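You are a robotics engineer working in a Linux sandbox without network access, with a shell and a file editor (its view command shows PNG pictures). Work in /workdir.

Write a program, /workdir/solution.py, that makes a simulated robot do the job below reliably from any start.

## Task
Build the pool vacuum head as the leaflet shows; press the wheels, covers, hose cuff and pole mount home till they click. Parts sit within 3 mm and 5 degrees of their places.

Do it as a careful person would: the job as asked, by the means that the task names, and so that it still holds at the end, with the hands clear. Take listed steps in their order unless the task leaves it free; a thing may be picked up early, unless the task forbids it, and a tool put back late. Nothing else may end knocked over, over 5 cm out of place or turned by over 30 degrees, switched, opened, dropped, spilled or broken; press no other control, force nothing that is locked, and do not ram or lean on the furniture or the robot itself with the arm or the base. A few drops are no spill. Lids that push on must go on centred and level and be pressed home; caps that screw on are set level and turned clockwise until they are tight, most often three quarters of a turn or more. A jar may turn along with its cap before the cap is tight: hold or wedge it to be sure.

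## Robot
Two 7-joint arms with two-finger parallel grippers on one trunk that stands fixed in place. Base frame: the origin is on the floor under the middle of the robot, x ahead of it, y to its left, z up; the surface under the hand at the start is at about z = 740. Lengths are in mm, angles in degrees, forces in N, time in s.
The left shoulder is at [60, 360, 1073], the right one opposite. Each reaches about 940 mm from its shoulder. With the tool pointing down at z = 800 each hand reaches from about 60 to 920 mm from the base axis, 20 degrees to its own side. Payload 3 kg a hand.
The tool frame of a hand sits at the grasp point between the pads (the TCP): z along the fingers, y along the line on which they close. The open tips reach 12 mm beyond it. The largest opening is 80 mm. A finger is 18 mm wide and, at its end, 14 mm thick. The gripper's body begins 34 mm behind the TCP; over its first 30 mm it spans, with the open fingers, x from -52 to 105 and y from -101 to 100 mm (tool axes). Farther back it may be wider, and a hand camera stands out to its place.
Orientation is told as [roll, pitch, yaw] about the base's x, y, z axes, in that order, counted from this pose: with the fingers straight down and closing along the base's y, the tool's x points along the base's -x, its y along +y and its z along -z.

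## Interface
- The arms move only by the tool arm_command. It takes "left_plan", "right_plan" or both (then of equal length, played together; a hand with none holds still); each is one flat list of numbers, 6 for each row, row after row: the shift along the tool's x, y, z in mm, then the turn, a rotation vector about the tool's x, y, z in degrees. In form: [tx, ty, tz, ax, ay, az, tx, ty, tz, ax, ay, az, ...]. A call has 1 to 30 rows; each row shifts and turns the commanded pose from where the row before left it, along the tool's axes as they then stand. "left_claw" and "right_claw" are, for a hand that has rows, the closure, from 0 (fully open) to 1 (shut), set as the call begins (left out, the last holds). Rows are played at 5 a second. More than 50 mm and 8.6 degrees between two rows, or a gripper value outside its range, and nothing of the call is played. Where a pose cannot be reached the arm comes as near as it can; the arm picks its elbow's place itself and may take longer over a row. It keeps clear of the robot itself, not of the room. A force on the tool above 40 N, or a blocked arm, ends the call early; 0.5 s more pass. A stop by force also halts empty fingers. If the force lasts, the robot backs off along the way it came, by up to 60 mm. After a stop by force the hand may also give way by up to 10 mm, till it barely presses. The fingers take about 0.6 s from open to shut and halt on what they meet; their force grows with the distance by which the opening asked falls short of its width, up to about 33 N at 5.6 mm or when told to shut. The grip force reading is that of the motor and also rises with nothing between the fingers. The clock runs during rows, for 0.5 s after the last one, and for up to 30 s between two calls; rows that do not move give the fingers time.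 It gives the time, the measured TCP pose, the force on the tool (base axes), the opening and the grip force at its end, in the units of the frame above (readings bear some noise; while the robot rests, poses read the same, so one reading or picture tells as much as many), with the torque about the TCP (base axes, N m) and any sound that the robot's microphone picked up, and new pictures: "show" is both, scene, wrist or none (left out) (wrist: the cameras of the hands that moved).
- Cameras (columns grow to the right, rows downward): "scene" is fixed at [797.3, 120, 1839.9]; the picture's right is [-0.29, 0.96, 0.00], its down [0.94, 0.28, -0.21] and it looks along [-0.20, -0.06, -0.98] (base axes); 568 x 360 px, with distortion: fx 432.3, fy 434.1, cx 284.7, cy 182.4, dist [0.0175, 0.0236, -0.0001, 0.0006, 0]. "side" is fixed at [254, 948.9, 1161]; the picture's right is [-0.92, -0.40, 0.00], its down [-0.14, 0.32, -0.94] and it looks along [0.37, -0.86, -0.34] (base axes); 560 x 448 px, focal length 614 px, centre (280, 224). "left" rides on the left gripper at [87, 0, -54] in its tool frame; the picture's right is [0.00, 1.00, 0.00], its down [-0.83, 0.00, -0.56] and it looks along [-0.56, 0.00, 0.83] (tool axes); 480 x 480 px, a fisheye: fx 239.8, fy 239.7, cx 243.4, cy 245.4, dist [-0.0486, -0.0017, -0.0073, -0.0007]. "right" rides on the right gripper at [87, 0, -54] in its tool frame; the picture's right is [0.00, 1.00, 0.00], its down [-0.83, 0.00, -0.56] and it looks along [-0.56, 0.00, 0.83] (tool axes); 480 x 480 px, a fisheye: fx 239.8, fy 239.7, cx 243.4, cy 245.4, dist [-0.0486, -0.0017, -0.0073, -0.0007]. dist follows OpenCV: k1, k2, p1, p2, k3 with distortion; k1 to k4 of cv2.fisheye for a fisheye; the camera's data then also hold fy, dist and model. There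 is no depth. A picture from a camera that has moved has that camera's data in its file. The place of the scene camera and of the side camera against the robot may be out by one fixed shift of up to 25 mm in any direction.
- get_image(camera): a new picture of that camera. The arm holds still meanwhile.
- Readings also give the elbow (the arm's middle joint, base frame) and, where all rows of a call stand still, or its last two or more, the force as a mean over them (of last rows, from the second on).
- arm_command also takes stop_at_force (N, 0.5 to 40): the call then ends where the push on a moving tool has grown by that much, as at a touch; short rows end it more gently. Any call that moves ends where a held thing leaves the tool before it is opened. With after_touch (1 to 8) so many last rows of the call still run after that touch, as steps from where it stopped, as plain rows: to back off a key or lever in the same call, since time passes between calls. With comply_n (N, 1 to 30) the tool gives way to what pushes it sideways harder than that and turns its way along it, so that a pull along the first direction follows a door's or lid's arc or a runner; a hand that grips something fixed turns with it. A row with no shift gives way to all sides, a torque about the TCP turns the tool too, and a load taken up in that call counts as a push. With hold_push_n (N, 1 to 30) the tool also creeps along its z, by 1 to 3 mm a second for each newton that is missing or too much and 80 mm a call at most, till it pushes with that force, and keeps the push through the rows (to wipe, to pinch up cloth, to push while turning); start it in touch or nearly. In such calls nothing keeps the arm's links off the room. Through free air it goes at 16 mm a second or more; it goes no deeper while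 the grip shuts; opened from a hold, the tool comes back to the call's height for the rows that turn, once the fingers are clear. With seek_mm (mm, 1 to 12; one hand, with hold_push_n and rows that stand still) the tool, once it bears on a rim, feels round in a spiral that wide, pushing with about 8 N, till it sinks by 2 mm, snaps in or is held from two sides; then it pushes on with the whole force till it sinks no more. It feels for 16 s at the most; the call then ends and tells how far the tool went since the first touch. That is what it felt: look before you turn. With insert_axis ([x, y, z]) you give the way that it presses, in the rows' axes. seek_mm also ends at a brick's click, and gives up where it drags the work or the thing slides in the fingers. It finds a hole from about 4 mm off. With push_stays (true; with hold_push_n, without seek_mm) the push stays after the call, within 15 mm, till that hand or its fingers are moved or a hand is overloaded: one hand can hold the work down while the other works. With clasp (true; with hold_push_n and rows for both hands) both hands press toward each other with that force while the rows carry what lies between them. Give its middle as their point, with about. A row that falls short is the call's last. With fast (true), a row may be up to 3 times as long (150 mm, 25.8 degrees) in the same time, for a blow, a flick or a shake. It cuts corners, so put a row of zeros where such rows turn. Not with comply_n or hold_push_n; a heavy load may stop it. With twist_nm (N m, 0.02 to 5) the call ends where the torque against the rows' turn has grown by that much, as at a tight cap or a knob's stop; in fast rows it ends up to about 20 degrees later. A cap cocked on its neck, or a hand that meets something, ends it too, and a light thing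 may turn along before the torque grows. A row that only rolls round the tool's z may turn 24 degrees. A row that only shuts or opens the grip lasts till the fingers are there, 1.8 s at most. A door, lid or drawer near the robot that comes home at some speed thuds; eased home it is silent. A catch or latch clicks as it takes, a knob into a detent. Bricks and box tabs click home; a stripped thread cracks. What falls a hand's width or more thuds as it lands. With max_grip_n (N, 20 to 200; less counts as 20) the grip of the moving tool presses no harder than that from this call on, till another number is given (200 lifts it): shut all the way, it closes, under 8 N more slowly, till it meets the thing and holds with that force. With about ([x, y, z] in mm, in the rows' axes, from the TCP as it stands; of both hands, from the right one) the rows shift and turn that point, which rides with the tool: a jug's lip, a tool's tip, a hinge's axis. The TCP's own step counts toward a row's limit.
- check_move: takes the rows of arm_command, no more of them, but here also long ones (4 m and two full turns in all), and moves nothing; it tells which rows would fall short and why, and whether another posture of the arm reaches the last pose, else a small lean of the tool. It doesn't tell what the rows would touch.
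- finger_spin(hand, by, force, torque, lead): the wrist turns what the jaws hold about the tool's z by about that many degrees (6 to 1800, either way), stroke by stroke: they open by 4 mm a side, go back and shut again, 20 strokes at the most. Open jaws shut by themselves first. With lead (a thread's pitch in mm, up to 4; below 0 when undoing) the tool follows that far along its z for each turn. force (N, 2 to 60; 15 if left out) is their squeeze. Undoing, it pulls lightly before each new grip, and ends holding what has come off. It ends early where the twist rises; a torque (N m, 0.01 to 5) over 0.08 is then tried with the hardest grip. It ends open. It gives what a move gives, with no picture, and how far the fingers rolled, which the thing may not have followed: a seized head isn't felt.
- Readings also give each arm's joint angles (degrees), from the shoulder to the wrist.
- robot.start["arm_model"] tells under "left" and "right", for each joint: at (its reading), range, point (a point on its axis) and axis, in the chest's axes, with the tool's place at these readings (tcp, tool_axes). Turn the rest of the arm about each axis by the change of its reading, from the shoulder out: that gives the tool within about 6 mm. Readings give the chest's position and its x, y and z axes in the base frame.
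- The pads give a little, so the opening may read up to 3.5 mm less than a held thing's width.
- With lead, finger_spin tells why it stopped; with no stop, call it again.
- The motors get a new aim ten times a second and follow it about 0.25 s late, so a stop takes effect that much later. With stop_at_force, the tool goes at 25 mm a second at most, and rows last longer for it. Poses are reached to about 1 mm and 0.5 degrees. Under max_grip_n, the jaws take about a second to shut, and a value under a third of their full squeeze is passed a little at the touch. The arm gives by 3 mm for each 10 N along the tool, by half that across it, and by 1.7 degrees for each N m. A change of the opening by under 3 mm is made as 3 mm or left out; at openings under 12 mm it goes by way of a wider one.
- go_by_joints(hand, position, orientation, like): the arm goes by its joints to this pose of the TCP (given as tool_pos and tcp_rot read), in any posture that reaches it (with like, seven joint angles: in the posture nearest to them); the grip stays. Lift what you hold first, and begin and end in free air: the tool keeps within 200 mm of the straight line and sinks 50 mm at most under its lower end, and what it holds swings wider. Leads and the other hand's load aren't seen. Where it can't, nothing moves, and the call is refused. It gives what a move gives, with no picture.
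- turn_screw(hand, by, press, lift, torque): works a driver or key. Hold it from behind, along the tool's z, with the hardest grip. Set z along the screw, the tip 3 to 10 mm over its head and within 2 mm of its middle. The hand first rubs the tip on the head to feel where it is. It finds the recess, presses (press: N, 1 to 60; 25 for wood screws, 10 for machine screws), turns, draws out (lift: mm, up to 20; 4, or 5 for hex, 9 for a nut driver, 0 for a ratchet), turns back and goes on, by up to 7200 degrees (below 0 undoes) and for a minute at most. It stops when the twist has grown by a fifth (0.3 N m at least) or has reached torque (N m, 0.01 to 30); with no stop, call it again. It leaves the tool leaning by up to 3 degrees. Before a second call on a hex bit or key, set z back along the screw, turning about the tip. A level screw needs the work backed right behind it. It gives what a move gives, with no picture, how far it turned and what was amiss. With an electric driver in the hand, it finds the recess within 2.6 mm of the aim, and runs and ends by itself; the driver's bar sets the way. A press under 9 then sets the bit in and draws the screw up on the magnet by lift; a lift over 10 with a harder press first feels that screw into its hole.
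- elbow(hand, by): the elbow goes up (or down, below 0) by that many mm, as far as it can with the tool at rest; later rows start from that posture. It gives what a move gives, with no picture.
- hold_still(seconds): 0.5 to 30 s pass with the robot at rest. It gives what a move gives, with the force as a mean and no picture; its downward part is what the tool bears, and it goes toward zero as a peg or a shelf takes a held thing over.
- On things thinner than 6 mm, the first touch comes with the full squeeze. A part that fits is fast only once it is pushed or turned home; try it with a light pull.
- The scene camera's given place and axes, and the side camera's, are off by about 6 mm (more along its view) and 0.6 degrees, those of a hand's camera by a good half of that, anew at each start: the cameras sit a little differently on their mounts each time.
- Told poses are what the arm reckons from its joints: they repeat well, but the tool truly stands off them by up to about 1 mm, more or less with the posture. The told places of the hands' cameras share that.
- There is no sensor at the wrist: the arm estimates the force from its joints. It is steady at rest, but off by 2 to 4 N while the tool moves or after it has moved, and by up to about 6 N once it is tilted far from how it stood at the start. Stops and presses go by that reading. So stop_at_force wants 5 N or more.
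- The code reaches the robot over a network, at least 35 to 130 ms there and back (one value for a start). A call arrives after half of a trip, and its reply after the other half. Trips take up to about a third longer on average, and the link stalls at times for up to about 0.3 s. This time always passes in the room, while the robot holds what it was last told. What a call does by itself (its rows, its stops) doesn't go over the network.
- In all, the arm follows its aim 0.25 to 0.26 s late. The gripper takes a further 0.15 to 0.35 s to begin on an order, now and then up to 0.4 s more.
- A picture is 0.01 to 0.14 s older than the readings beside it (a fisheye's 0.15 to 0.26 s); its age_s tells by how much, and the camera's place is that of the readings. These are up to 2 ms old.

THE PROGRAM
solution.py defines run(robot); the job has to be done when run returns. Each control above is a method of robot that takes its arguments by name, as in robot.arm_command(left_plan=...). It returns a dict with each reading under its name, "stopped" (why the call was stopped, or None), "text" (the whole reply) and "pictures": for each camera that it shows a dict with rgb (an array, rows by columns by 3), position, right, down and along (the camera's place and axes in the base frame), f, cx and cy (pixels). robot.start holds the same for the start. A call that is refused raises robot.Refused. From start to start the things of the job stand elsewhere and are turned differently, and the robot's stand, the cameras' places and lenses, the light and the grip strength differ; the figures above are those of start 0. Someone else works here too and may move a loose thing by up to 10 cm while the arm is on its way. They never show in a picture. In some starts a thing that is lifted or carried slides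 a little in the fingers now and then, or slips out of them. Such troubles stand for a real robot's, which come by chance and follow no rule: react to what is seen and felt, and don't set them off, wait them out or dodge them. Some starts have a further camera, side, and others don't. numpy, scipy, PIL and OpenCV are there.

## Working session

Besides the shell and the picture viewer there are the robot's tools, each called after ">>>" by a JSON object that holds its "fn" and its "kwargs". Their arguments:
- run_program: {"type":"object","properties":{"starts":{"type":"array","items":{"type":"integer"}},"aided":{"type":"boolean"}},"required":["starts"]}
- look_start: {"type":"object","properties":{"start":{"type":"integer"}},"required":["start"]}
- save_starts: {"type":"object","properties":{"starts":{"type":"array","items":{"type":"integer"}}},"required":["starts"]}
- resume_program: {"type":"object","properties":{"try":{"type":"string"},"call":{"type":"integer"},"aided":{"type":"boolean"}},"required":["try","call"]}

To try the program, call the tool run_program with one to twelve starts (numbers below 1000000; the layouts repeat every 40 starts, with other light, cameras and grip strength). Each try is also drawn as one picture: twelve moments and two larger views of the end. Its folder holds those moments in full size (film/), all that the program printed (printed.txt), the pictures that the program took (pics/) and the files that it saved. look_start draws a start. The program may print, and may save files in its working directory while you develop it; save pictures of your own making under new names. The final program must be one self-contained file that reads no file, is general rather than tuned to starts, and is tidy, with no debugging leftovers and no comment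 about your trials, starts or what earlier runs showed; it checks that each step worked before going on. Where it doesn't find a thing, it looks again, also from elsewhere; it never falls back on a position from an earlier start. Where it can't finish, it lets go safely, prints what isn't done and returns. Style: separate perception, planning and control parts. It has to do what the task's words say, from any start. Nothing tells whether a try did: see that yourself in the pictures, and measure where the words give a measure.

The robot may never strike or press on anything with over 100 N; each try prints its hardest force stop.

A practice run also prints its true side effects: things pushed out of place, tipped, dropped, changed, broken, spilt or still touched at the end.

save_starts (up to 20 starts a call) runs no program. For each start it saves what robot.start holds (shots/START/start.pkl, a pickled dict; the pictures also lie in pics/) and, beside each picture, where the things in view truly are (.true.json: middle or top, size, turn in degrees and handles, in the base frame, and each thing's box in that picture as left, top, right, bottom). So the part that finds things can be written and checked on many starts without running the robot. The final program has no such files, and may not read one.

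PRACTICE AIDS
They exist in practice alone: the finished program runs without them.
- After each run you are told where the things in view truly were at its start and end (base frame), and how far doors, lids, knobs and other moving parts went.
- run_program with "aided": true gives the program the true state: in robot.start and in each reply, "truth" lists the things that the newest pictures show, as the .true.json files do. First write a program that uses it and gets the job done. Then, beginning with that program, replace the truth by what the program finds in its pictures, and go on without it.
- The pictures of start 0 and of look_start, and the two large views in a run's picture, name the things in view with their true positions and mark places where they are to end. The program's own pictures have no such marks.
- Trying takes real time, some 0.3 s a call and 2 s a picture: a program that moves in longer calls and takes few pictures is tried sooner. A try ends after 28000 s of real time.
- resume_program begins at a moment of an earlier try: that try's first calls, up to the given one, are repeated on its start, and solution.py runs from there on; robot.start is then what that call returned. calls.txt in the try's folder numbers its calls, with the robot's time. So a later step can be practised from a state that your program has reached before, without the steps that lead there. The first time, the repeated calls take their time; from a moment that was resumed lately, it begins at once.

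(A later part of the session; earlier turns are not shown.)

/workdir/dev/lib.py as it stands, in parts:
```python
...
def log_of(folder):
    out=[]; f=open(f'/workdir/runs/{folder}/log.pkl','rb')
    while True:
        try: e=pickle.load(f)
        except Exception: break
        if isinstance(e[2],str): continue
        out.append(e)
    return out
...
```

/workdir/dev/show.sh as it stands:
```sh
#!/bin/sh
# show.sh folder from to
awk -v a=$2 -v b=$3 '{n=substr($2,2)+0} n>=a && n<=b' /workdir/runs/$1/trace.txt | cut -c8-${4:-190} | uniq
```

>>> {"fn": "run_program", "kwargs": {"starts": [101,102,103,104,105,106,107,108,109,110,111,112]}}

```text
start 101: the program ran to its end; ended at 982 s after 415 calls; force stops 0; side effects: none; picture: runs/018_start101/film.png
truly, at the start (base frame, mm): vacuum head body middle [676.0, 15.0, 755.0], turned 89.0 degrees; ballast weight middle [798.0, -318.0, 748.0], turned 86.0 degrees; ballast weight middle [807.0, -237.0, 748.0], turned -91.0 degrees; ballast weight middle [657.0, -273.0, 748.0], turned -156.0 degrees; ballast weight middle [656.0, -472.0, 748.0], turned -69.0 degrees; wheel middle [502.0, 69.0, 754.0], turned 46.0 degrees; wheel middle [814.0, 49.0, 754.0], turned -123.0 degrees; wheel middle [493.0, 268.0, 754.0], turned -114.0 degrees; wheel middle [793.0, 262.0, 754.0], turned 157.0 degrees; weight cover middle [474.0, -75.0, 750.0], turned -17.0 degrees; weight cover middle [645.0, -374.0, 750.0], turned -111.0 degrees; hose cuff middle [819.0, 120.0, 761.0], turned 179.0 degrees; pole mount middle [619.0, 383.0, 754.0], turned 16.0 degrees; wheel holder middle [640.0, 255.0, 758.0], turned -90.0 degrees; leaflet middle [968.0, -105.0, 873.0], turned -91.0 degrees
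truly, at the end (base frame, mm): vacuum head body middle [678.0, 5.0, 755.0], turned 88.0 degrees; ballast weight middle [711.0, -65.0, 761.0], turned -92.0 degrees; ballast weight middle [647.0, 73.0, 761.0], turned -92.0 degrees; ballast weight middle [643.0, -63.0, 761.0], turned 88.0 degrees; ballast weight middle [715.0, 72.0, 761.0], turned 88.0 degrees; wheel middle [628.0, -116.0, 763.0], turned -92.0 degrees; wheel middle [636.0, 128.0, 763.0], turned 88.0 degrees; wheel middle [728.0, 125.0, 763.0], turned 89.0 degrees; wheel middle [720.0, -119.0, 763.0], turned -92.0 degrees; weight cover middle [680.0, 73.0, 763.0], turned -92.0 degrees; weight cover middle [676.0, -63.0, 763.0], turned -92.0 degrees; hose cuff middle [704.0, 4.0, 783.0], turned 133.0 degrees; pole mount middle [634.0, 6.0, 803.0], turned 88.0 degrees
The vacuum head is built.

start 102: the program ran to its end; ended at 883 s after 377 calls; force stops 0; side effects: none; picture: runs/018_start102/film.png
truly, at the start (base frame, mm): vacuum head body middle [686.0, 15.0, 755.0], turned -97.0 degrees; ballast weight middle [642.0, -315.0, 748.0], turned 54.0 degrees; ballast weight middle [496.0, -137.0, 748.0], turned -96.0 degrees; ballast weight middle [542.0, -46.0, 748.0], turned 152.0 degrees; ballast weight middle [799.0, -224.0, 748.0], turned 166.0 degrees; wheel middle [665.0, 403.0, 754.0], turned 59.0 degrees; wheel middle [728.0, 282.0, 755.0], turned 4.0 degrees; wheel middle [500.0, 256.0, 754.0], turned -55.0 degrees; wheel middle [839.0, 396.0, 754.0], turned -21.0 degrees; weight cover middle [493.0, -279.0, 750.0], turned -49.0 degrees; weight cover middle [503.0, -440.0, 750.0], turned 151.0 degrees; hose cuff middle [467.0, 123.0, 761.0], turned 101.0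 degrees; pole mount middle [758.0, 439.0, 754.0], turned 25.0 degrees; wheel holder middle [646.0, 262.0, 758.0], turned -95.0 degrees
truly, at the end (base frame, mm): vacuum head body middle [689.0, 28.0, 755.0], turned -98.0 degrees; ballast weight middle [712.0, -44.0, 761.0], turned -99.0 degrees; ballast weight middle [666.0, 100.0, 761.0], turned -98.0 degrees; ballast weight middle [732.0, 90.0, 761.0], turned -98.0 degrees; ballast weight middle [647.0, -35.0, 761.0], turned -98.0 degrees; wheel middle [626.0, -86.0, 763.0], turned -98.0 degrees; wheel middle [717.0, -99.0, 763.0], turned -99.0 degrees; wheel middle [752.0, 143.0, 763.0], turned 81.0 degrees; wheel middle [661.0, 156.0, 763.0], turned 82.0 degrees; weight cover middle [679.0, -39.0, 763.0], turned -98.0 degrees; weight cover middle [699.0, 96.0, 763.0], turned 82.0 degrees; hose cuff middle [663.0, 32.0, 783.0], turned 82.0 degrees; pole mount middle [733.0, 22.0, 803.0], turned 82.0 degrees
The vacuum head is built.

start 103: the program ran to its end; ended at 913 s after 405 calls; force stops 0; side effects: none; picture: runs/018_start103/film.png
truly, at the start (base frame, mm): vacuum head body middle [644.0, 123.0, 755.0], turned -91.0 degrees; ballast weight middle [512.0, 141.0, 748.0], turned -39.0 degrees; ballast weight middle [490.0, 6.0, 748.0], turned 140.0 degrees; ballast weight middle [505.0, -118.0, 748.0], turned 97.0 degrees; ballast weight middle [714.0, -92.0, 748.0], turned 152.0 degrees; wheel middle [640.0, 346.0, 764.0], turned 90.0 degrees; wheel middle [781.0, 287.0, 754.0], turned 123.0 degrees; wheel middle [869.0, 395.0, 754.0], turned 21.0 degrees; wheel middle [612.0, 482.0, 754.0], turned -103.0 degrees; weight cover middle [486.0, -210.0, 750.0],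 turned -75.0 degrees; weight cover middle [804.0, -283.0, 750.0], turned -2.0 degrees; hose cuff middle [436.0, 358.0, 761.0], turned -63.0 degrees; pole mount middle [784.0, 402.0, 754.0], turned -1.0 degrees; wheel holder middle [640.0, 355.0, 758.0], turned -90.0 degrees
truly, at the end (base frame, mm): vacuum head body middle [647.0, 135.0, 755.0], turned -91.0 degrees; ballast weight middle [683.0, 203.0, 761.0], turned 89.0 degrees; ballast weight middle [615.0, 204.0, 761.0], turned -91.0 degrees; ballast weight middle [613.0, 67.0, 761.0], turned -91.0 degrees; ballast weight middle [680.0, 66.0, 761.0], turned -91.0 degrees; wheel middle [696.0, 256.0, 763.0], turned 89.0 degrees; wheel middle [691.0, 12.0, 763.0], turned 89.0 degrees; wheel middle [604.0, 258.0, 763.0], turned -91.0 degrees; wheel middle [599.0, 14.0, 763.0], turned 89.0 degrees; weight cover middle [649.0, 203.0, 763.0], turned -91.0 degrees; weight cover middle [646.0, 67.0, 763.0], turned 89.0 degrees; hose cuff middle [621.0, 135.0, 783.0], turned -17.0 degrees; pole mount middle [691.0, 134.0, 803.0], turned -91.0 degrees
The vacuum head is built.

start 104: the program ran to its end; ended at 1095 s after 471 calls; force stops 0; side effects: none; picture: runs/018_start104/film.png
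truly, at the start (base frame, mm): vacuum head body middle [552.0, 124.0, 755.0], turned 179.0 degrees; ballast weight middle [429.0, -257.0, 748.0], turned 60.0 degrees; ballast weight middle [787.0, -21.0, 748.0], turned -163.0 degrees; ballast weight middle [627.0, -39.0, 748.0], turned -74.0 degrees; ballast weight middle [501.0, -443.0, 748.0], turned 114.0 degrees; wheel middle [519.0, 355.0, 754.0], turned -113.0 degrees; wheel middle [469.0, 271.0, 754.0], turned -27.0 degrees; wheel middle [598.0, 375.0, 754.0], turned -115.0 degrees; wheel middle [763.0, 191.0, 754.0], turned -21.0 degrees; weight cover middle [363.0, -32.0, 750.0], turned 59.0 degrees; weight cover middle [686.0, -124.0, 750.0], turned -70.0 degrees; hose cuff middle [626.0, 461.0, 761.0], turned -42.0 degrees; pole mount middle [749.0, 289.0, 754.0], turned 30.0 degrees; wheel holder middle [590.0, 305.0, 758.0], turned -90.0 degrees
truly, at the end (base frame, mm): vacuum head body middle [565.0, 129.0, 755.0], turned 179.0 degrees; ballast weight middle [497.0, 163.0, 761.0], turned -1.0 degrees; ballast weight middle [496.0, 96.0, 761.0], turned -1.0 degrees; ballast weight middle [632.0, 162.0, 761.0], turned 179.0 degrees; ballast weight middle [632.0, 94.0, 761.0], turned 179.0 degrees; wheel middle [686.0, 81.0, 763.0], turned 179.0 degrees; wheel middle [442.0, 84.0, 763.0], turned 179.0 degrees; wheel middle [443.0, 176.0, 763.0], turned -1.0 degrees; wheel middle [687.0, 173.0, 763.0], turned 179.0 degrees; weight cover middle [497.0, 130.0, 763.0], turned -1.0 degrees; weight cover middle [633.0, 128.0, 763.0], turned -1.0 degrees; hose cuff middle [565.0, 155.0, 783.0], turned -33.0 degrees; pole mount middle [564.0, 85.0, 803.0], turned 179.0 degrees; wheel holder middle [590.0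, 305.0, 758.0], turned -90.0 degrees
The vacuum head is built.

start 105: the program ran to its end; ended at 1012 s after 416 calls; force stops 0; side effects: none; picture: runs/018_start105/film.png
truly, at the start (base frame, mm): vacuum head body middle [711.0, -41.0, 755.0], turned 97.0 degrees; ballast weight middle [502.0, 53.0, 748.0], turned -44.0 degrees; ballast weight middle [668.0, -257.0, 748.0], turned 171.0 degrees; ballast weight middle [700.0, -428.0, 748.0], turned 1.0 degrees; ballast weight middle [538.0, -135.0, 748.0], turned 100.0 degrees; wheel middle [517.0, 139.0, 754.0], turned 129.0 degrees; wheel middle [774.0, 192.0, 754.0], turned 46.0 degrees; wheel middle [871.0, 218.0, 754.0], turned 27.0 degrees; wheel middle [595.0, 361.0, 754.0], turned -10.0 degrees; weight cover middle [647.0, -343.0, 750.0], turned -83.0 degrees; weight cover middle [428.0, -116.0, 750.0], turned 9.0 degrees; hose cuff middle [760.0, 322.0, 761.0], turned 66.0 degrees; pole mount middle [455.0, 324.0, 754.0], turned -59.0 degrees; wheel holder middle [640.0, 255.0, 758.0], turned -90.0 degrees
truly, at the end (base frame, mm): vacuum head body middle [715.0, -50.0, 755.0], turned 97.0 degrees; ballast weight middle [740.0, 22.0, 761.0], turned -84.0 degrees; ballast weight middle [689.0, -122.0, 761.0], turned -83.0 degrees; ballast weight middle [757.0, -113.0, 761.0], turned -83.0 degrees; ballast weight middle [675.0, 13.0, 761.0], turned -84.0 degrees; wheel middle [656.0, 66.0, 763.0], turned 97.0 degrees; wheel middle [684.0, -177.0, 763.0], turned 97.0 degrees; wheel middle [747.0, 76.0, 763.0], turned 97.0 degrees; wheel middle [775.0, -166.0, 763.0], turned -83.0 degrees; weight cover middle [723.0, -118.0, 763.0], turned -83.0 degrees; weight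 cover middle [708.0, 17.0, 763.0], turned -83.0 degrees; hose cuff middle [741.0, -47.0, 783.0], turned 129.0 degrees; pole mount middle [672.0, -55.0, 803.0], turned 97.0 degrees
The vacuum head is built.

start 106: the program ran to its end; ended at 893 s after 406 calls; force stops 0; side effects: none; picture: runs/018_start106/film.png
truly, at the start (base frame, mm): vacuum head body middle [591.0, 27.0, 755.0], turned -92.0 degrees; ballast weight middle [714.0, -60.0, 748.0], turned 32.0 degrees; ballast weight middle [442.0, 76.0, 748.0], turned 132.0 degrees; ballast weight middle [478.0, -220.0, 748.0], turned 118.0 degrees; ballast weight middle [658.0, -177.0, 748.0], turned -42.0 degrees; wheel middle [351.0, 193.0, 754.0], turned 88.0 degrees; wheel middle [404.0, 303.0, 754.0], turned -20.0 degrees; wheel middle [700.0, 381.0, 754.0], turned -24.0 degrees; wheel middle [804.0, 359.0, 754.0], turned 13.0 degrees; weight cover middle [599.0, -294.0, 750.0], turned -74.0 degrees; weight cover middle [732.0, -407.0, 750.0], turned -87.0 degrees; hose cuff middle [731.0, 86.0, 761.0], turned -33.0 degrees; pole mount middle [594.0, 456.0, 754.0], turned -86.0 degrees; wheel holder middle [590.0, 305.0, 758.0], turned -90.0 degrees; leaflet middle [898.0, -35.0, 873.0], turned -86.0 degrees
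truly, at the end (base frame, mm): vacuum head body middle [594.0, 38.0, 755.0], turned -92.0 degrees; ballast weight middle [562.0, 106.0, 761.0], turned -92.0 degrees; ballast weight middle [630.0, 104.0, 761.0], turned 88.0 degrees; ballast weight middle [557.0, -30.0, 761.0], turned 88.0 degrees; ballast weight middle [625.0, -31.0, 761.0], turned 88.0 degrees; wheel middle [644.0, 158.0, 763.0], turned 88.0 degrees; wheel middle [552.0, 161.0, 763.0], turned -92.0 degrees; wheel middle [544.0, -83.0, 763.0], turned 88.0 degrees; wheel middle [635.0, -86.0, 763.0], turned -92.0 degrees; weight cover middle [591.0, -30.0, 763.0], turned 88.0 degrees; weight cover middle [596.0, 106.0, 763.0], turned -92.0 degrees; hose cuff middle [568.0, 38.0, 783.0], turned 120.0 degrees; pole mount middle [638.0, 36.0, 803.0], turned -92.0 degrees; wheel holder middle [590.0, 305.0, 758.0], turned -90.0 degrees
The vacuum head is built.

start 107: the program ran to its end; ended at 997 s after 441 calls; force stops 0; side effects: none; picture: runs/018_start107/film.png
truly, at the start (base frame, mm): vacuum head body middle [704.0, 79.0, 755.0], turned -98.0 degrees; ballast weight middle [428.0, 41.0, 748.0], turned 13.0 degrees; ballast weight middle [787.0, -124.0, 748.0], turned -73.0 degrees; ballast weight middle [749.0, -185.0, 748.0], turned -119.0 degrees; ballast weight middle [778.0, -348.0, 748.0], turned 175.0 degrees; wheel middle [460.0, 279.0, 754.0], turned 19.0 degrees; wheel middle [751.0, 504.0, 754.0], turned 5.0 degrees; wheel middle [614.0, 485.0, 754.0], turned 13.0 degrees; wheel middle [551.0, 83.0, 754.0], turned 38.0 degrees; weight cover middle [483.0, -381.0, 750.0], turned -129.0 degrees; weight cover middle [616.0, -188.0, 750.0], turned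 -142.0 degrees; hose cuff middle [795.0, 339.0, 761.0], turned -77.0 degrees; pole mount middle [861.0, 457.0, 754.0], turned -56.0 degrees; wheel holder middle [640.0, 355.0, 758.0], turned -90.0 degrees; leaflet middle [950.0, 101.0, 873.0], turned -91.0 degrees
truly, at the end (base frame, mm): vacuum head body middle [711.0, 88.0, 755.0], turned -98.0 degrees; ballast weight middle [753.0, 151.0, 761.0], turned 82.0 degrees; ballast weight middle [686.0, 160.0, 761.0], turned 82.0 degrees; ballast weight middle [735.0, 16.0, 761.0], turned 82.0 degrees; ballast weight middle [668.0, 26.0, 761.0], turned -98.0 degrees; wheel middle [682.0, 215.0, 763.0], turned 83.0 degrees; wheel middle [648.0, -27.0, 763.0], turned 82.0 degrees; wheel middle [739.0, -39.0, 763.0], turned -98.0 degrees; wheel middle [773.0, 202.0, 763.0], turned -98.0 degrees; weight cover middle [720.0, 155.0, 763.0], turned 82.0 degrees; weight cover middle [701.0, 20.0, 763.0], turned -98.0 degrees; hose cuff middle [685.0, 91.0, 783.0], turned 112.0 degrees; pole mount middle [754.0, 82.0, 803.0], turned -98.0 degrees
The vacuum head is built.

start 108: the program ran to its end; ended at 1557 s after 686 calls; force stops 0; side effects: none; picture: runs/018_start108/film.png
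truly, at the start (base frame, mm): vacuum head body middle [710.0, 0.0, 755.0], turned -90.0 degrees; ballast weight middle [570.0, -82.0, 748.0], turned -141.0 degrees; ballast weight middle [648.0, -243.0, 748.0], turned 170.0 degrees; ballast weight middle [728.0, -250.0, 748.0], turned -163.0 degrees; ballast weight middle [837.0, -128.0, 748.0], turned -147.0 degrees; wheel middle [467.0, 201.0, 754.0], turned -160.0 degrees; wheel middle [809.0, 198.0, 754.0], turned 52.0 degrees; wheel middle [643.0, 388.0, 754.0], turned 63.0 degrees; wheel middle [587.0, 97.0, 754.0], turned 42.0 degrees; weight cover middle [553.0, -364.0, 750.0], turned -74.0 degrees; weight cover middle [733.0, -474.0, 750.0], turned 62.0 degrees; hose cuff middle [912.0, 312.0, 761.0], turned 38.0 degrees; pole mount middle [456.0, 95.0, 754.0], turned 102.0 degrees; wheel holder middle [690.0, 255.0, 758.0], turned -90.0 degrees
truly, at the end (base frame, mm): vacuum head body middle [714.0, 12.0, 755.0], turned -90.0 degrees; ballast weight middle [681.0, -55.0, 761.0], turned 90.0 degrees; ballast weight middle [679.0, 81.0, 761.0], turned 91.0 degrees; ballast weight middle [749.0, -56.0, 761.0], turned 90.0 degrees; ballast weight middle [748.0, 81.0, 761.0], turned 90.0 degrees; wheel middle [667.0, 134.0, 763.0], turned 90.0 degrees; wheel middle [669.0, -110.0, 763.0], turned -89.0 degrees; wheel middle [761.0, -110.0, 763.0], turned 90.0 degrees; wheel middle [759.0, 134.0, 763.0], turned 90.0 degrees; weight cover middle [714.0, -56.0, 763.0], turned 90.0 degrees; weight cover middle [714.0, 80.0, 763.0], turned 90.0 degrees; hose cuff middle [688.0, 12.0, 783.0], turned 166.0 degrees; pole mount middle [479.0, 0.0, 790.0], turned -90.0 degrees
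Not fitted: 1 x pole mount.

start 109: the program ran to its end; ended at 893 s after 405 calls; force stops 0; side effects: none; picture: runs/018_start109/film.png
truly, at the start (base frame, mm): vacuum head body middle [499.0, 117.0, 755.0], turned -15.0 degrees; ballast weight middle [544.0, -76.0, 748.0], turned 54.0 degrees; ballast weight middle [726.0, -348.0, 748.0], turned -159.0 degrees; ballast weight middle [718.0, 14.0, 748.0], turned -165.0 degrees; ballast weight middle [831.0, -213.0, 748.0], turned 48.0 degrees; wheel middle [607.0, 508.0, 754.0], turned -134.0 degrees; wheel middle [717.0, 129.0, 754.0], turned 140.0 degrees; wheel middle [375.0, 299.0, 754.0], turned 177.0 degrees; wheel middle [736.0, 376.0, 754.0], turned 166.0 degrees; weight cover middle [460.0, -268.0, 750.0], turned -33.0 degrees; weight cover middle [574.0, -247.0, 750.0], turned 14.0 degrees; hose cuff middle [742.0, 244.0, 761.0], turned -1.0 degrees; pole mount middle [910.0, 425.0, 754.0], turned 73.0 degrees; wheel holder middle [590.0, 355.0, 758.0], turned -90.0 degrees; leaflet middle [911.0, 85.0, 873.0], turned -97.0 degrees
truly, at the end (base frame, mm): vacuum head body middle [484.0, 123.0, 755.0], turned -15.0 degrees; ballast weight middle [410.0, 108.0, 761.0], turned 165.0 degrees; ballast weight middle [541.0, 74.0, 761.0], turned -15.0 degrees; ballast weight middle [558.0, 138.0, 761.0], turned 165.0 degrees; ballast weight middle [427.0, 173.0, 761.0], turned -14.0 degrees; wheel middle [614.0, 137.0, 763.0], turned 165.0 degrees; wheel middle [355.0, 110.0, 763.0], turned 165.0 degrees; wheel middle [378.0, 199.0, 763.0], turned 165.0 degrees; wheel middle [591.0, 48.0, 763.0], turned 165.0 degrees; weight cover middle [419.0, 141.0, 763.0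], turned -15.0 degrees; weight cover middle [550.0, 106.0, 763.0], turned -15.0 degrees; hose cuff middle [478.0, 98.0, 783.0], turned 131.0 degrees; pole mount middle [496.0, 166.0, 803.0], turned -15.0 degrees; wheel holder middle [590.0, 355.0, 758.0], turned -90.0 degrees
The vacuum head is built.

start 110: the program ran to its end; ended at 1172 s after 528 calls; force stops 0; side effects: none; picture: runs/018_start110/film.png
truly, at the start (base frame, mm): vacuum head body middle [637.0, -26.0, 755.0], turned -151.0 degrees; ballast weight middle [524.0, -201.0, 748.0], turned -85.0 degrees; ballast weight middle [711.0, -475.0, 748.0], turned -70.0 degrees; ballast weight middle [595.0, -225.0, 748.0], turned 154.0 degrees; ballast weight middle [691.0, -262.0, 748.0], turned 80.0 degrees; wheel middle [749.0, 193.0, 754.0], turned -157.0 degrees; wheel middle [499.0, 198.0, 754.0], turned 74.0 degrees; wheel middle [507.0, 315.0, 754.0], turned -1.0 degrees; wheel middle [759.0, 266.0, 754.0], turned 130.0 degrees; weight cover middle [592.0, -384.0, 750.0], turned 74.0 degrees; weight cover middle [799.0, -366.0, 750.0], turned -37.0 degrees; hose cuff middle [848.0, 328.0, 761.0], turned -73.0 degrees; pole mount middle [681.0, 369.0, 754.0], turned -79.0 degrees; wheel holder middle [640.0, 255.0, 758.0], turned -90.0 degrees
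truly, at the end (base frame, mm): vacuum head body middle [645.0, -21.0, 755.0], turned -151.0 degrees; ballast weight middle [570.0, -25.0, 761.0], turned -151.0 degrees; ballast weight middle [720.0, -19.0, 761.0], turned 30.0 degrees; ballast weight middle [688.0, 40.0, 761.0], turned 29.0 degrees; ballast weight middle [602.0, -84.0, 761.0], turned -150.0 degrees; wheel middle [516.0, -40.0, 763.0], turned -151.0 degrees; wheel middle [729.0, 78.0, 763.0], turned 29.0 degrees; wheel middle [560.0, -121.0, 763.0], turned -151.0 degrees; wheel middle [774.0, -3.0, 763.0], turned -151.0 degrees; weight cover middle [704.0, 11.0, 763.0], turned 29.0 degrees; weight cover middle [585.0, -54.0, 763.0], turned 29.0 degrees; hose cuff middle [632.0, 1.0, 783.0], turned -76.0 degrees; pole mount middle [666.0, -60.0, 803.0], turned 29.0 degrees
The vacuum head is built.

start 111: the program ran to its end; ended at 1334 s after 598 calls; force stops 0; side effects: none; picture: runs/018_start111/film.png
truly, at the start (base frame, mm): vacuum head body middle [651.0, 90.0, 755.0], turned 84.0 degrees; ballast weight middle [484.0, -192.0, 748.0], turned -115.0 degrees; ballast weight middle [509.0, 124.0, 748.0], turned -87.0 degrees; ballast weight middle [804.0, -14.0, 748.0], turned -149.0 degrees; ballast weight middle [481.0, -68.0, 748.0], turned -106.0 degrees; wheel middle [819.0, 510.0, 754.0], turned 44.0 degrees; wheel middle [449.0, 374.0, 754.0], turned -72.0 degrees; wheel middle [745.0, 515.0, 754.0], turned 151.0 degrees; wheel middle [438.0, 290.0, 754.0], turned 179.0 degrees; weight cover middle [697.0, -182.0, 750.0], turned 64.0 degrees; weight cover middle [588.0, -309.0, 750.0], turned -137.0 degrees; hose cuff middle [813.0, 127.0, 761.0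], turned 93.0 degrees; pole mount middle [618.0, 527.0, 754.0], turned 65.0 degrees; wheel holder middle [640.0, 405.0, 758.0], turned -90.0 degrees
truly, at the end (base frame, mm): vacuum head body middle [655.0, 80.0, 755.0], turned 86.0 degrees; ballast weight middle [683.0, 10.0, 761.0], turned -94.0 degrees; ballast weight middle [694.0, 145.0, 761.0], turned 85.0 degrees; ballast weight middle [626.0, 151.0, 761.0], turned -95.0 degrees; ballast weight middle [616.0, 14.0, 761.0], turned 86.0 degrees; wheel middle [692.0, -45.0, 763.0], turned -94.0 degrees; wheel middle [600.0, -38.0, 763.0], turned 86.0 degrees; wheel middle [618.0, 206.0, 763.0], turned -94.0 degrees; wheel middle [710.0, 199.0, 763.0], turned 86.0 degrees; weight cover middle [660.0, 148.0, 763.0], turned 86.0 degrees; weight cover middle [650.0, 13.0, 763.0], turned -94.0 degrees; hose cuff middle [681.0, 78.0, 783.0], turned 86.0 degrees; pole mount middle [611.0, 84.0, 803.0], turned 86.0 degrees; wheel holder middle [640.0, 405.0, 758.0], turned -90.0 degrees
The vacuum head is built.

start 112: the program ran to its end; ended at 2421 s after 1017 calls; force stops 0; side effects: vac cover on the floor; picture: runs/018_start112/film.png
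truly, at the start (base frame, mm): vacuum head body middle [539.0, 106.0, 755.0], turned 149.0 degrees; ballast weight middle [615.0, -353.0, 748.0], turned -118.0 degrees; ballast weight middle [572.0, -140.0, 748.0], turned 93.0 degrees; ballast weight middle [550.0, -81.0, 748.0], turned 58.0 degrees; ballast weight middle [705.0, -166.0, 748.0], turned -61.0 degrees; wheel middle [772.0, 487.0, 754.0], turned -126.0 degrees; wheel middle [404.0, 442.0, 754.0], turned 166.0 degrees; wheel middle [445.0, 313.0, 754.0], turned -150.0 degrees; wheel middle [870.0, 287.0, 754.0], turned 139.0 degrees; weight cover middle [656.0, -239.0, 750.0], turned 75.0 degrees; weight cover middle [464.0, -336.0, 750.0], turned 2.0 degrees; hose cuff middle [780.0, 396.0, 761.0], turned -149.0 degrees; pole mount middle [669.0, 522.0, 754.0], turned -158.0 degrees; wheel holder middle [590.0, 355.0, 758.0], turned -90.0 degrees; leaflet middle [908.0, 16.0, 873.0], turned -83.0 degrees
truly, at the end (base frame, mm): vacuum head body middle [551.0, 103.0, 755.0], turned 149.0 degrees; ballast weight middle [593.0, 39.0, 761.0], turned -31.0 degrees; ballast weight middle [510.0, 167.0, 761.0], turned 149.0 degrees; ballast weight middle [476.0, 110.0, 761.0], turned -31.0 degrees; ballast weight middle [627.0, 97.0, 761.0], turned -31.0 degrees; wheel middle [632.0, 1.0, 763.0], turned 149.0 degrees; wheel middle [423.0, 127.0, 763.0], turned 149.0 degrees; wheel middle [680.0, 80.0, 763.0], turned 149.0 degrees; wheel middle [470.0, 206.0, 763.0], turned 150.0 degrees; weight cover middle [-127.0, -924.0, 10.0], turned 40.0 degrees; weight cover middle [464.0, -336.0, 750.0], turned 2.0 degrees; hose cuff middle [780.0, 396.0, 761.0], turned -149.0 degrees; pole mount middle [669.0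, 522.0, 754.0], turned -158.0 degrees; wheel holder middle [590.0, 355.0, 758.0], turned -90.0 degrees
Not fitted: 2 x cover, 1 x hose cuff, 1 x pole mount.
```

```bash
cd /workdir/dev; python rep2.py 018 | cut -c1-600; grep -n "PICK pole" ../runs/018_start108/trace.txt | head -3; grep -n "PICK cover" ../runs/018_start112/trace.txt | head -3
```

```text
===== 018_start101
c SLIP gone cx2 ins ! c SLIP cx2 ins ! cx2 ins ! cx2 ins ! c ins sits c ins sits c ins sits c ins sitsx5 c ins ! sitsx2 c ins ! cx2 ins ! cx2 ins !
===== 018_start102
cx2 ins ! cx2 ins ! cx2 ins ! cx2 ins ! c ins sits c ins sits c ins sits c ins sitsx5 c ins ! sitsx2 c ins ! cx2 ins ! cx2 ins !
===== 018_start103
cx2 ins ! cx2 ins ! cx3 ins ! cx3 ins ! c ins sits c ins sits c ins sits c ins sitsx5 c ins ! sitsx2 c ins ! cx2 ins ! cx2 ins !
===== 018_start104
cx2 ins ! c SLIP cx2 ins ! cx2 ins ! cx2 ins SLIP cx2 ins ! c ins sits c ins sits c ins SLIP R down c ins sits cx2 ins sitsx5 c ins ! sitsx2 c ins ! cx2 ins ! cx2 ins !
===== 018_start105
cx2 ins ! gone cx2 ins ! cx2 ins ! cx2 ins ! c ins sits c ins sits c ins sits c ins sitsx5 c nowhereB ins ! sitsx2 c ins ! cx2 ins ! cx2 ins !
===== 018_start106
cx2 ins ! cx2 ins ! cx2 ins ! gone cx2 ins ! c ins sits c ins sits c ins sits c ins sitsx5 c ins ! sitsx2 c ins ! cx2 ins ! cx2 ins !
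===== 018_start107
cx2 ins ! cx2 ins ! cx2 ins ! cx2 ins ! c ins sits c ins sits c ins sits c ins notseated c ins sitsx5 c ins ! sitsx2 cx3 ins ! cx2 ins ! cx2 ins !
===== 018_start108
cx2 ins ! cx2 ins ! cx2 ins ! cx2 ins ! c ins sits gone c ins sits c ins sits gone cx2 ins sitsx5 c ins ! sitsx2 c ins ! gone cx2 ins ! cx2 ins heldup ins heldup ins heldup down c ins heldup ins heldup ins heldup down c ins heldup ins heldup ins heldup down c ins heldup ins heldup ins heldup down c ins heldup ins heldup ins heldup down c ins heldup ins heldup ins heldup down
===== 018_start109
cx2 ins ! cx2 ins ! cx2 ins ! gone cx2 ins ! c ins sits c ins sits c ins sits cx2 ins sitsx5 c ins ! sitsx2 c ins ! cx2 ins ! cx2 ins !
===== 018_start110
cx2 ins ! cx2 ins ! cx2 ins ! cx2 ins ! gone c ins sits c ins sits c SLIP c ins sits cx3 ins sitsx5 c ins ! sitsx2 c ins ! cx2 ins nogo down c ins nogo down c ins goneB ins ! cx2 ins !
===== 018_start111
c SLIP cx2 ins ! cx2 ins ! gone cx2 ins ! gonex2 cx2 ins ! c ins sits c ins sits c ins sits c ins sitsx5 c ins nogo down sitsx4 c ins nogo down sitsx3 R down c ins sitsx5 c ins ! sitsx2 c ins ! cx2 ins goneB ins ! cx2 ins SLIP c ins !
===== 018_start112
cx2 ins ! cx2 ins ! cx2 ins ! cx2 ins ! c ins sits c ins sits c SLIP c ins sits R down c ins sitsx5 c SLIP sitsx4 gone sitsx4 nowhere notake sitsx4 nowhere notake sitsx4 nowhere notake sitsx4 nowhere notake sitsx4 GONE notake sitsx4 missed sitsx4 gone sitsx4 nowhere notake sitsx4 nowhere notake sitsx4 nowhere notake sitsx4 nowhere notake sitsx4 GONE notake sitsx4 gone sitsx3 R down c ins sitsx5 nowhere notake sitsx4 nowhere notake sitsx4 nowhere notake sitsx4 nowhere notake sitsx4 GONE notake
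259: 951.6 #401 PICK pole mount
291:1064.5 #455 PICK pole mount
320:1161.5 #500 PICK pole mount
185: 705.7 #308 PICK cover
207: 779.4 #344 PICK cover
227: 877.9 #386 PICK cover
```

```bash
cd /workdir/dev; ./show.sh 018_start108 401 480 200; ./show.sh 018_start112 300 400 200
```

```text
#401    follow body 1 True q0.77 714.1 11.5 740.0 d 1.6 0.4 -0.2 0.0deg 
#401    missing hose cuff seated False 1.00 0.67
#401 PICK pole mount
#404    follow pole mount 1 True q0.78 457.2 94.1 754.3 d 0.3 -0.2 0.1 0.3deg 
#404    follow pole mount 1 True q0.78 457.2 94.1 754.3 d 0.0 0.0 0.0 0.0deg 
#406    follow pole mount 1 True q0.81 457.2 94.2 754.4 d 0.0 0.1 0.1 0.2deg 
#406    follow pole mount 2 True q0.80 457.2 94.1 754.5 d -0.0 -0.0 0.0 0.1deg 
#409    closed right 459.0 94.2 754.3  w 28 lean 1 gap 26.2 off 0.2 -0.0 0.2 0.1 -0.1 -0.0
#410 HANDOVER right cost 7.7
#415    hold True -0.1 0.1 0.4 -0.2 0.2 -0.1 SLID sup 0.57 0.57
#420    closed left 540.3 -105.3 865.3  w 28 lean 45 gap 26.8 off -0.1 -0.0 -0.2 -0.0 0.3 0.2
#422 INSERT left seat 0 cost 0.5 lean 0
#423 REFUSED go_by_joints it found no way there; nothing moved
#424 REFUSED go_by_joints it found no way there; nothing moved
#427    hold True 1.0 -0.5 0.6 0.1 -0.2 0.6 SLID sup 0.56 0.55
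#427    follow body 1 True q0.67 714.1 12.6 739.7 d 0.1 1.0 -0.3 0.1deg 
#429    hold True 0.2 -0.3 -0.2 0.1 0.0 0.8 SLID sup 0.51 0.52
#429    follow body 1 True q0.64 714.0 12.6 739.9 d -0.1 -0.0 0.2 0.1deg 
#432 SETBACK the left hand was held up on its way
#433 INSERT left seat 0 cost 0.5 lean 0
#435    hold True -0.2 -0.3 0.2 0.0 0.1 -0.9 SLID sup 0.55 0.55
#435    follow body 1 True q0.72 714.2 12.4 740.1 d 0.2 -0.2 0.2 0.1deg 
#437    hold True 0.0 -0.2 -0.0 0.0 -0.0 0.5 SLID sup 0.52 0.52
#437    follow body 1 True q0.71 714.4 12.8 740.0 d 0.2 0.5 -0.1 0.1deg 
#440 SETBACK the left hand was held up on its way
#441 INSERT left seat 0 cost 0.5 lean 0
#443    hold True 0.1 0.1 0.5 -0.1 -0.2 -0.5 SLID sup 0.55 0.55
#443    follow body 1 True q0.71 714.3 12.1 740.4 d -0.0 -0.8 0.3 0.0deg 
#445    hold True 0.1 0.1 -0.1 -0.1 0.2 0.3 SLID sup 0.54 0.54
#445    follow body 1 True q0.74 714.4 12.3 740.4 d 0.1 0.2 0.1 0.1deg 
#448 SETBACK the left hand was held up on its way
#449 SETDOWN left
#453    glide left STOP {'pace': 1.5, 'touch': 6} to goal 0.1 0.5 -13.0 part in body 11.1 -234.5 51.0
#455 PICK pole mount
#455 LOOKFOR pole mount
#458    follow body 1 True q0.64 713.3 12.4 740.3 d -1.1 0.2 -0.1 0.1deg 
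#460    find pole mount 1 thorough ['pole mount 480 -1 790 up 0.0 0.0 1.0 q0.57']
#464    follow pole mount 1 True q0.60 480.1 -0.5 790.1 d 0.2 -0.0 0.2 0.6deg 
#464    follow pole mount 1 True q0.60 480.1 -0.5 790.1 d 0.0 0.0 -0.0 0.0deg 
#466    follow pole mount 1 True q0.65 480.0 -1.0 790.1 d -0.1 -0.5 0.0 0.1deg 
#466    follow pole mount 2 True q0.59 480.2 -0.8 790.3 d 0.1 0.2 0.2 0.1deg 
#469    closed left 480.4 0.1 835.4  w 28 lean 0 gap 26.8 off 0.8 -0.0 -0.1 -0.0 -0.1 -0.1
#470 INSERT left seat 0 cost 0.5 lean 0
#472    hold True -0.1 -0.2 0.5 0.1 -0.4 0.4 SLID sup 0.54 0.55
#472    follow body 1 True q0.75 714.5 12.5 740.2 d 1.1 0.1 -0.1 0.1deg 
#474    hold True -0.1 -0.2 0.1 -0.0 0.3 -0.2 SLID sup 0.52 0.53
#474    follow body 1 True q0.75 714.5 12.5 740.3 d 0.0 -0.0 0.0 0.1deg 
#477 SETBACK the left hand was held up on its way
#478 INSERT left seat 0 cost 0.5 lean 0
#480    hold True -0.1 0.2 -0.1 -0.1 0.0 0.0 SLID sup 0.57 0.57
#480    follow body 1 True q0.74 714.3 12.2 740.0 d -0.2 -0.2 -0.3 0.1deg 
#300    glide left ran {'pace': 1.0, 'touch': 6} to goal -0.6 0.3 -2.6 part in body 67.3 33.6 20.7
#304    follow body 1 True q0.86 551.6 103.1 740.3 d 0.3 0.0 -0.2 0.1deg 
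#304    sits True q0.71 -0.8 -0.5 0.2 -0.7 -0.3 -0.0
#308    follow body 2 True q0.84 551.5 103.2 740.1 d -0.1 0.0 -0.3 0.1deg 
#308    sits True q0.77 -0.5 0.1 -0.6 0.8 -2.8 -0.9
#308    sits True q0.76 -1.2 0.6 -0.8 -0.9 -2.8 0.6
#308    sits True q0.72 -1.0 -0.5 -1.8 -1.4 3.2 0.1
#308    sits True q0.72 -0.7 -0.2 -1.5 2.1 3.7 0.2
#308 PICK cover
#312    follow cover 1 True q1.00 656.5 -238.6 749.5 d -0.5 0.6 -0.5 0.3deg 
#312    follow cover 1 True q1.00 656.4 -238.6 749.5 d -0.0 0.0 -0.0 0.0deg 
#312    follow body 1 False q0.06 551.5 103.2 740.1 d 0.0 0.0 0.0 0.0deg 
#312    find body 1  []
#314    follow cover 1 True q0.99 656.6 -238.7 750.1 d 0.1 -0.1 0.6 0.1deg 
#314    follow cover 2 True q0.98 656.5 -238.6 750.0 d -0.0 0.0 -0.2 0.1deg 
#317    closed right 656.5 -238.2 757.6  w 33 lean 0 gap 31.9 off -0.2 -0.0 0.4 0.0 -0.1 -0.0
#318 LOOKFOR body
#322    find body 1 thorough []
#324    find body 1 thorough []
#335    text go_by_joints ['heard: thud', 'stopped (right hand): the held thing left the tool; the commanded pose is now the measured one']
#335 SETBACK the cover slipped out of the fingers
#335 LOOKFOR body
#336    text go_by_joints ['heard: thud']
#340    find body 1 thorough ['body 551 103 740 up -0.0 0.0 1.0 q0.79']
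#340    find cover 1 thorough []
#344    follow body 2 True q0.83 551.6 103.1 740.2 d 0.5 0.1 0.1 0.0deg 
#344    sits True q0.74 0.0 0.6 -0.1 1.4 -4.1 -1.3
#344    sits True q0.77 -0.6 0.5 -0.6 -1.0 -3.8 0.4
#344    sits True q0.64 -0.6 -0.3 -0.8 -1.6 1.3 -0.2
#344    sits True q0.69 -0.9 -0.2 -0.3 2.0 0.2 0.4
#344 PICK cover
#344 LOOKFOR cover
#347    follow body 1 False q0.15 551.6 103.1 740.2 d 0.0 0.0 0.0 0.0deg 
#347    find body 1  []
#347    find cover 1  []
#349    find body 1 thorough []
#349    find cover 1 thorough []
#351    find body 1 thorough []
#351    find cover 1 thorough []
#377    find body 1  ['body 551 103 740 up 0.0 0.0 1.0 q0.70']
#377    find cover 2  ['cover 465 -336 750 up -0.0 0.0 1.0 q0.92']
#377    find cover 1 thorough ['cover 464 -333 771 up 0.1 0.1 1.0 q0.32']
#380    follow cover 1 False q0.23 464.0 -333.3 771.1 d 0.0 0.0 0.0 0.0deg 
#380    find cover 1  []
#380 SETBACK the cover is no longer where it was
#386    follow body 2 True q0.85 551.5 103.2 739.9 d 0.2 0.1 -0.2 0.1deg 
#386    sits True q0.76 -0.7 -0.2 -0.9 0.6 -2.5 -0.6
#386    sits True q0.74 -0.8 0.5 -0.4 -0.5 -2.9 0.3
#386    sits True q0.84 0.5 -0.7 -2.2 -1.2 -10.6 0.3
#386    sits True q0.78 0.3 -1.1 -3.2 1.6 -5.7 -0.1
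#386 PICK cover
#386 LOOKFOR cover
#389    follow body 1 True q0.52 551.8 103.1 739.9 d 0.3 -0.1 0.0 0.4deg 
#391    find cover 1 thorough []
#393    follow body 1 False q0.16 551.8 103.1 739.9 d 0.0 0.0 0.0 0.0deg 
#393    find body 1  []
#393    find cover 1  []
#393    find body 1 thorough []
#393    find cover 1 thorough []
```

```bash
cd /workdir/dev; cat > /tmp/a.py <<'E'
exec(open('/workdir/dev/lib.py').read())
log=log_of('018_start108')
for n in list(range(421,434))+list(range(470,478)):
    e=log[n]; r=e[2]; print(n,e[0],r['left_tool_pos'],r['left_tcp_rot'],r['left_joint angles'],r['left_wrist_force'], np.round(np.sum(np.reshape(e[1].get('left_plan',[0]*6),(-1,6)),0),1) if e[0]=='arm_command' else np.round(e[1].get('like')))
print(log[431][2]['text'])
print(log[0][2]['arm_model']['left']['range'])
E
python /tmp/a.py; grep -B4 -A8 "body is no longer" ../runs/018_start11[01]/trace.txt | cut -c38-180;  grep -B3 -A3 "follow body . False" ../runs/018_start105/trace.txt | cut -c8-180
```

```text
421 arm_command [539.9, -105.3, 865.1] [-0.6, 45.1, 89.0] [20.4, 33.9, 23.2, 111.5, 72.3, 23.2, 61.0] [-0.6, 0.2, 1.0] [0 0 0 0 0 0]
422 arm_command [539.9, -105.4, 865.1] [-0.6, 45.1, 89.0] [20.4, 33.9, 23.2, 111.5, 72.3, 23.2, 61.0] [0.0, 0.0, 0.7] [0 0 0 0 0 0]
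423 go_by_joints [540.0, -105.6, 864.9] [-0.6, 45.1, 89.0] [20.4, 34.0, 23.2, 111.5, 72.3, 23.2, 61.0] [1.3, -1.6, 3.0] [-10. -44. -21. 162. -17.  61.  13.]
424 go_by_joints [660.6, -115.6, 970.8] [-25.8, -26.3, -49.9] [20.9, 39.2, 16.0, 84.2, 32.0, 46.1, -44.2] [1.2, -1.6, 1.7] [ 21.  39.  16.  85.  33.  46. -45.]
425 go_by_joints [716.5, -68.1, 1010.9] [11.9, -17.9, -123.0] [21.0, 41.8, 12.7, 70.8, 11.6, 57.4, -96.8] [-0.1, -0.7, -1.5] [ 21.  42.  12.  71.  12.  57. -97.]
426 go_by_joints [758.1, 12.0, 922.8] [0.1, 0.2, -179.8] [21.2, 54.2, 9.3, 57.6, -8.1, 68.6, -150.2] [-1.8, 0.9, -0.3] [  22.   54.    8.   58.   -7.   69. -150.]
427 arm_command [757.8, 11.8, 923.0] [0.1, 0.2, -179.8] [21.3, 54.1, 9.3, 57.6, -8.1, 68.6, -150.1] [-0.9, 0.5, 0.4] [0. 0. 0. 0. 0. 0.]
428 arm_command [758.7, 12.8, 864.1] [0.1, 0.2, 179.7] [21.0, 58.3, 9.3, 58.8, -8.9, 63.2, -150.3] [-2.0, 1.8, 1.7] [ 0.7 -1.6 59.9  0.  -0.2  0.5]
429 arm_command [758.6, 13.0, 863.7] [0.1, 0.2, 179.7] [21.0, 58.4, 9.3, 58.8, -8.9, 63.2, -150.3] [-1.3, 1.4, 0.7] [0. 0. 0. 0. 0. 0.]
430 arm_command [758.9, 12.9, 859.3] [-0.2, 0.2, 178.8] [21.1, 59.0, 9.3, 58.4, -9.2, 63.2, -151.0] [-0.3, -1.6, 0.7] [ 0.2  0.3  4.1  0.  -0.   0.8]
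431 arm_command [764.4, 9.7, 861.0] [-3.0, -4.7, 178.9] [24.6, 76.8, 8.3, 24.0, -8.8, 85.0, -153.1] [0.5, 2.7, 1.1] [ 8.7  4.5 -2.4  4.2 -6.8  0. ]
432 arm_command [764.3, 9.6, 860.8] [-3.0, -4.7, 178.9] [24.5, 76.7, 8.4, 24.2, -8.8, 84.9, -153.1] [0.3, 3.1, 1.2] [-0.  0.  0. -0. -0.  0.]
433 arm_command [752.4, 15.0, 922.3] [1.3, 2.0, -179.7] [21.9, 50.0, 7.1, 65.3, -5.9, 62.7, -150.7] [0.2, -0.3, -2.3] [-14.4  -6.6 -60.4  -4.5   6.9  -1.4]
470 arm_command [480.5, 0.7, 910.1] [0.0, 0.0, -150.2] [22.0, 14.7, 18.6, 126.3, -7.2, 40.0, -104.7] [-1.5, 1.4, -0.9] [  0.9  -0.7 -75.1  -0.   -0.1  -0.1]
471 go_by_joints [756.8, 12.7, 924.0] [-0.1, 0.0, 0.3] [23.3, 53.5, 5.6, 58.2, -4.8, 68.5, 28.6] [-2.2, 1.5, -0.8] [22. 54.  7. 58. -6. 68. 30.]
472 arm_command [756.5, 12.8, 923.6] [-0.1, 0.0, 0.2] [23.3, 53.5, 5.6, 58.2, -4.8, 68.5, 28.6] [-2.2, 1.4, -1.1] [0. 0. 0. 0. 0. 0.]
473 arm_command [757.3, 12.6, 863.1] [0.0, -0.4, 0.2] [23.5, 57.6, 5.2, 59.9, -5.1, 62.4, 28.8] [-0.8, 1.4, 0.3] [-0.8 -0.2 59.6  0.  -0.4  0.4]
474 arm_command [757.4, 12.6, 863.6] [0.0, -0.4, 0.2] [23.4, 57.6, 5.2, 59.9, -5.1, 62.4, 28.8] [-0.9, 1.4, 0.3] [0. 0. 0. 0. 0. 0.]
475 arm_command [757.2, 12.6, 859.1] [0.0, -0.4, 0.2] [23.5, 58.0, 5.2, 59.8, -5.1, 62.0, 28.8] [-0.5, 0.2, 1.0] [ 0.   0.   4.5 -0.1  0.2 -0.2]
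476 arm_command [763.9, 9.2, 860.8] [3.3, 4.7, 0.4] [25.1, 73.7, 5.2, 29.6, -5.8, 82.5, 28.1] [-0.5, 1.5, -0.4] [-8.5 -4.7 -2.6 -4.3  6.6  0. ]
477 arm_command [763.8, 9.3, 860.9] [3.3, 4.7, 0.3] [25.1, 73.7, 5.1, 29.6, -5.8, 82.5, 28.1] [-0.3, 1.3, 0.4] [ 0.  0. -0.  0. -0. -0.]
clock: 1016.9
left_tool_pos: [764.4, 9.7, 861.0]
left_tcp_rot: [-3.0, -4.7, 178.9]
left_wrist_force: [0.5, 2.7, 1.1]
left_ft_torque: [-0.28, 0.22, 0.18]
left_finger_gap: 26.8
left_grasp_force: 42.3
left_joint angles: [24.6, 76.8, 8.3, 24.0, -8.8, 85.0, -153.1]
left_elbow: [351.9, 213.1, 1065.9]
left hand out of reach, approached as far as the arm can: row 3 (row 3: the arm is stretched; short by 4.0 mm and 2.0 degrees)
right_tool_pos: [329.6, -519.9, 1029.7]
right_tcp_rot: [0.0, -0.1, -30.1]
right_wrist_force: [-1.1, 0.5, 0.1]
right_ft_torque: [-0.13, -0.04, -0.01]
right_finger_gap: 39.2
right_grasp_force: 0.0
right_joint angles: [-10.5, -43.5, -20.4, 162.0, -16.0, 60.5, 12.5]
right_elbow: [-103.8, -359.0, 1354.9]
left joints allow a turn about the tool's z of: [50.0, -280.0]
chest position: [0.1, 0.1, 1073.0]
chest axes: [[1.0, 0.0, 0.0], [0.0, 1.0, 0.0], [0.0, 0.0, 1.0]]
[[-164.0, 164.0], [-99.0, 99.0], [-164.0, 164.0], [6.0, 174.0], [-164.0, 164.0], [-33.0, 179.0], [-209.0, 119.0]]
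 #471    follow body 1 True q0.32 639.0 -23.2 740.5 d -3.6 -1.7 0.4 0.2deg 
 #473    glide left STOP {'pace': 1.0, 'touch': 6} to goal -0.1 0.2 -12.4 part in body -0.0 -26.1 51.2
 #475    hold True -0.8 -0.7 0.6 0.0 -0.0 0.0 SLID sup 0.40 0.54 0.55 0.54 0.54 0.54 0.54 0.55 0.54 0.54 0.30 0.33 0.52
 #475    follow body 1 False q0.29 639.0 -23.2 740.5 d 0.0 0.0 0.0 0.0deg 
 #475 SETBACK the body is no longer where it was
 #476 LOOKFOR body
 #480    find body 1 thorough ['body 643 -21 740 up -0.0 0.0 1.0 q0.75']
 #480 INSERT left seat 0 cost 0.5 lean 0
 #482    hold True 0.4 -0.6 -0.2 -0.0 -0.1 -0.0  sup 0.48 0.48
 #482    follow body 1 True q0.76 643.5 -21.8 740.0 d 0.3 -0.3 0.0 0.1deg 
 #484    hold True 0.2 -0.4 -0.3 0.1 -0.1 0.0  sup 0.52 0.52
 #484    follow body 1 True q0.76 643.3 -21.8 740.1 d -0.2 -0.0 0.0 0.1deg 
 #486    glide left STOP {'pace': 1.0, 'touch': 6} to goal -0.2 -0.2 -5.0 part in body -0.2 -26.0 43.8

 #526    glide right ran {'pace': 1.5, 'touch': 6} to goal 0.6 -0.9 0.0 part in body 0.2 -25.6 56.7
 #527    glide right STOP {'pace': 1.0, 'touch': 6} to goal 0.3 -0.8 -12.7 part in body 0.3 -25.3 51.5
 #529    hold True -0.1 -0.1 0.2 -0.0 0.3 0.0 SLID sup 0.52 0.60 0.60 0.60 0.60 0.60 0.60 0.60 0.38 0.40 0.27 0.41 0.50
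 #529    follow body 1 False q0.25 653.8 89.5 740.4 d 0.0 0.0 0.0 0.0deg 
 #529 SETBACK the body is no longer where it was
 #530 LOOKFOR body
 #534    find body 1 thorough ['body 654 81 740 up 0.0 -0.0 1.0 q0.75']
 #534 INSERT right seat 0 cost 1.0 lean 15
 #536    hold True 0.5 -0.1 -0.1 -0.1 -0.1 0.0  sup 0.51 0.51
 #536    follow body 1 True q0.78 653.5 80.7 740.3 d -0.1 -0.3 0.3 0.0deg 
 #538    hold True 0.3 0.0 0.0 -0.1 -0.1 0.0  sup 0.61 0.60
 #538    follow body 1 True q0.81 653.3 80.6 740.4 d -0.2 -0.1 0.1 0.1deg 
 #540    glide right STOP {'pace': 1.0, 'touch': 6} to goal -0.1 0.1 -5.4 part in body -0.1 -26.2 44.2
#39  PICK wheel
#42     follow wheel 1 True q0.69 595.4 360.8 755.0 d 0.1 -0.5 0.3 0.4deg 
#42     follow wheel 1 True q0.69 595.4 360.8 755.1 d 0.0 0.0 0.0 0.0deg 
#42     follow body 1 False q0.00 710.7 -41.5 740.1 d 0.0 0.0 0.0 0.0deg 
#42     find body 1  []
#44     follow wheel 1 True q0.68 595.4 360.5 755.3 d 0.0 -0.3 0.2 0.2deg 
#44     follow wheel 2 True q0.68 595.6 361.0 755.7 d 0.2 0.4 0.4 0.4deg 

#84     follow body 1 True q0.52 710.6 -44.0 740.0 d 0.4 0.9 0.4 0.1deg 
#86     follow wheel 1 True q0.71 719.6 139.0 755.4 d 0.0 0.1 0.4 0.2deg 
#86     follow wheel 2 True q0.72 719.5 139.3 755.6 d -0.1 0.3 0.3 0.3deg 
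#86     follow body 1 False q0.13 710.6 -44.0 740.0 d 0.0 0.0 0.0 0.0deg 
#86     find body 1  []
#89     closed left 719.5 139.1 759.5  w 43 lean 1 gap 42.8 off -0.2 -0.0 -0.4 -0.0 0.1 -0.0
#90  LOOKFOR body

#117 PICK wheel
#121    follow wheel 1 True q0.73 516.5 138.5 755.0 d 0.6 0.3 0.5 0.3deg 
#121    follow wheel 1 True q0.73 516.5 138.5 755.0 d -0.0 0.0 0.0 0.0deg 
#121    follow body 1 False q0.27 711.2 -46.4 740.1 d 0.0 0.0 0.0 0.0deg 
#121    find body 1  []
#123    follow wheel 1 True q0.72 516.2 138.8 755.5 d -0.2 0.3 0.5 0.1deg 
#123    follow wheel 2 True q0.72 516.1 138.7 755.6 d -0.1 -0.1 0.1 0.2deg 

#252    follow body 1 True q0.47 713.7 -51.0 740.0 d 0.5 0.6 0.1 0.2deg 
#254    follow weight 1 True q0.77 501.5 52.9 748.6 d 0.1 -0.4 0.3 0.9deg 
#254    follow weight 2 True q0.71 501.4 52.9 748.7 d -0.1 0.0 0.1 0.2deg 
#254    follow body 1 False q0.11 713.7 -51.0 740.0 d 0.0 0.0 0.0 0.0deg 
#254    find body 1  []
#254    find hose cuff 1  []
#257    closed left 501.7 53.5 759.7  w 18 lean 0 gap 17.7 off -0.6 0.0 0.5 0.0 -0.0 -0.0

#277 PICK cover
#280    follow cover 1 True q0.98 646.7 -343.0 749.7 d 0.5 0.2 -0.6 0.4deg 
#280    follow cover 1 True q0.98 646.7 -343.0 749.7 d -0.0 0.0 -0.0 0.0deg 
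#280    follow body 1 False q0.29 713.0 -51.6 740.0 d 0.0 0.0 0.0 0.0deg 
#280    find body 1  []
#280    find hose cuff 1  []
#282    follow cover 1 True q0.94 647.2 -342.9 749.9 d 0.5 0.1 0.2 0.3deg 
```

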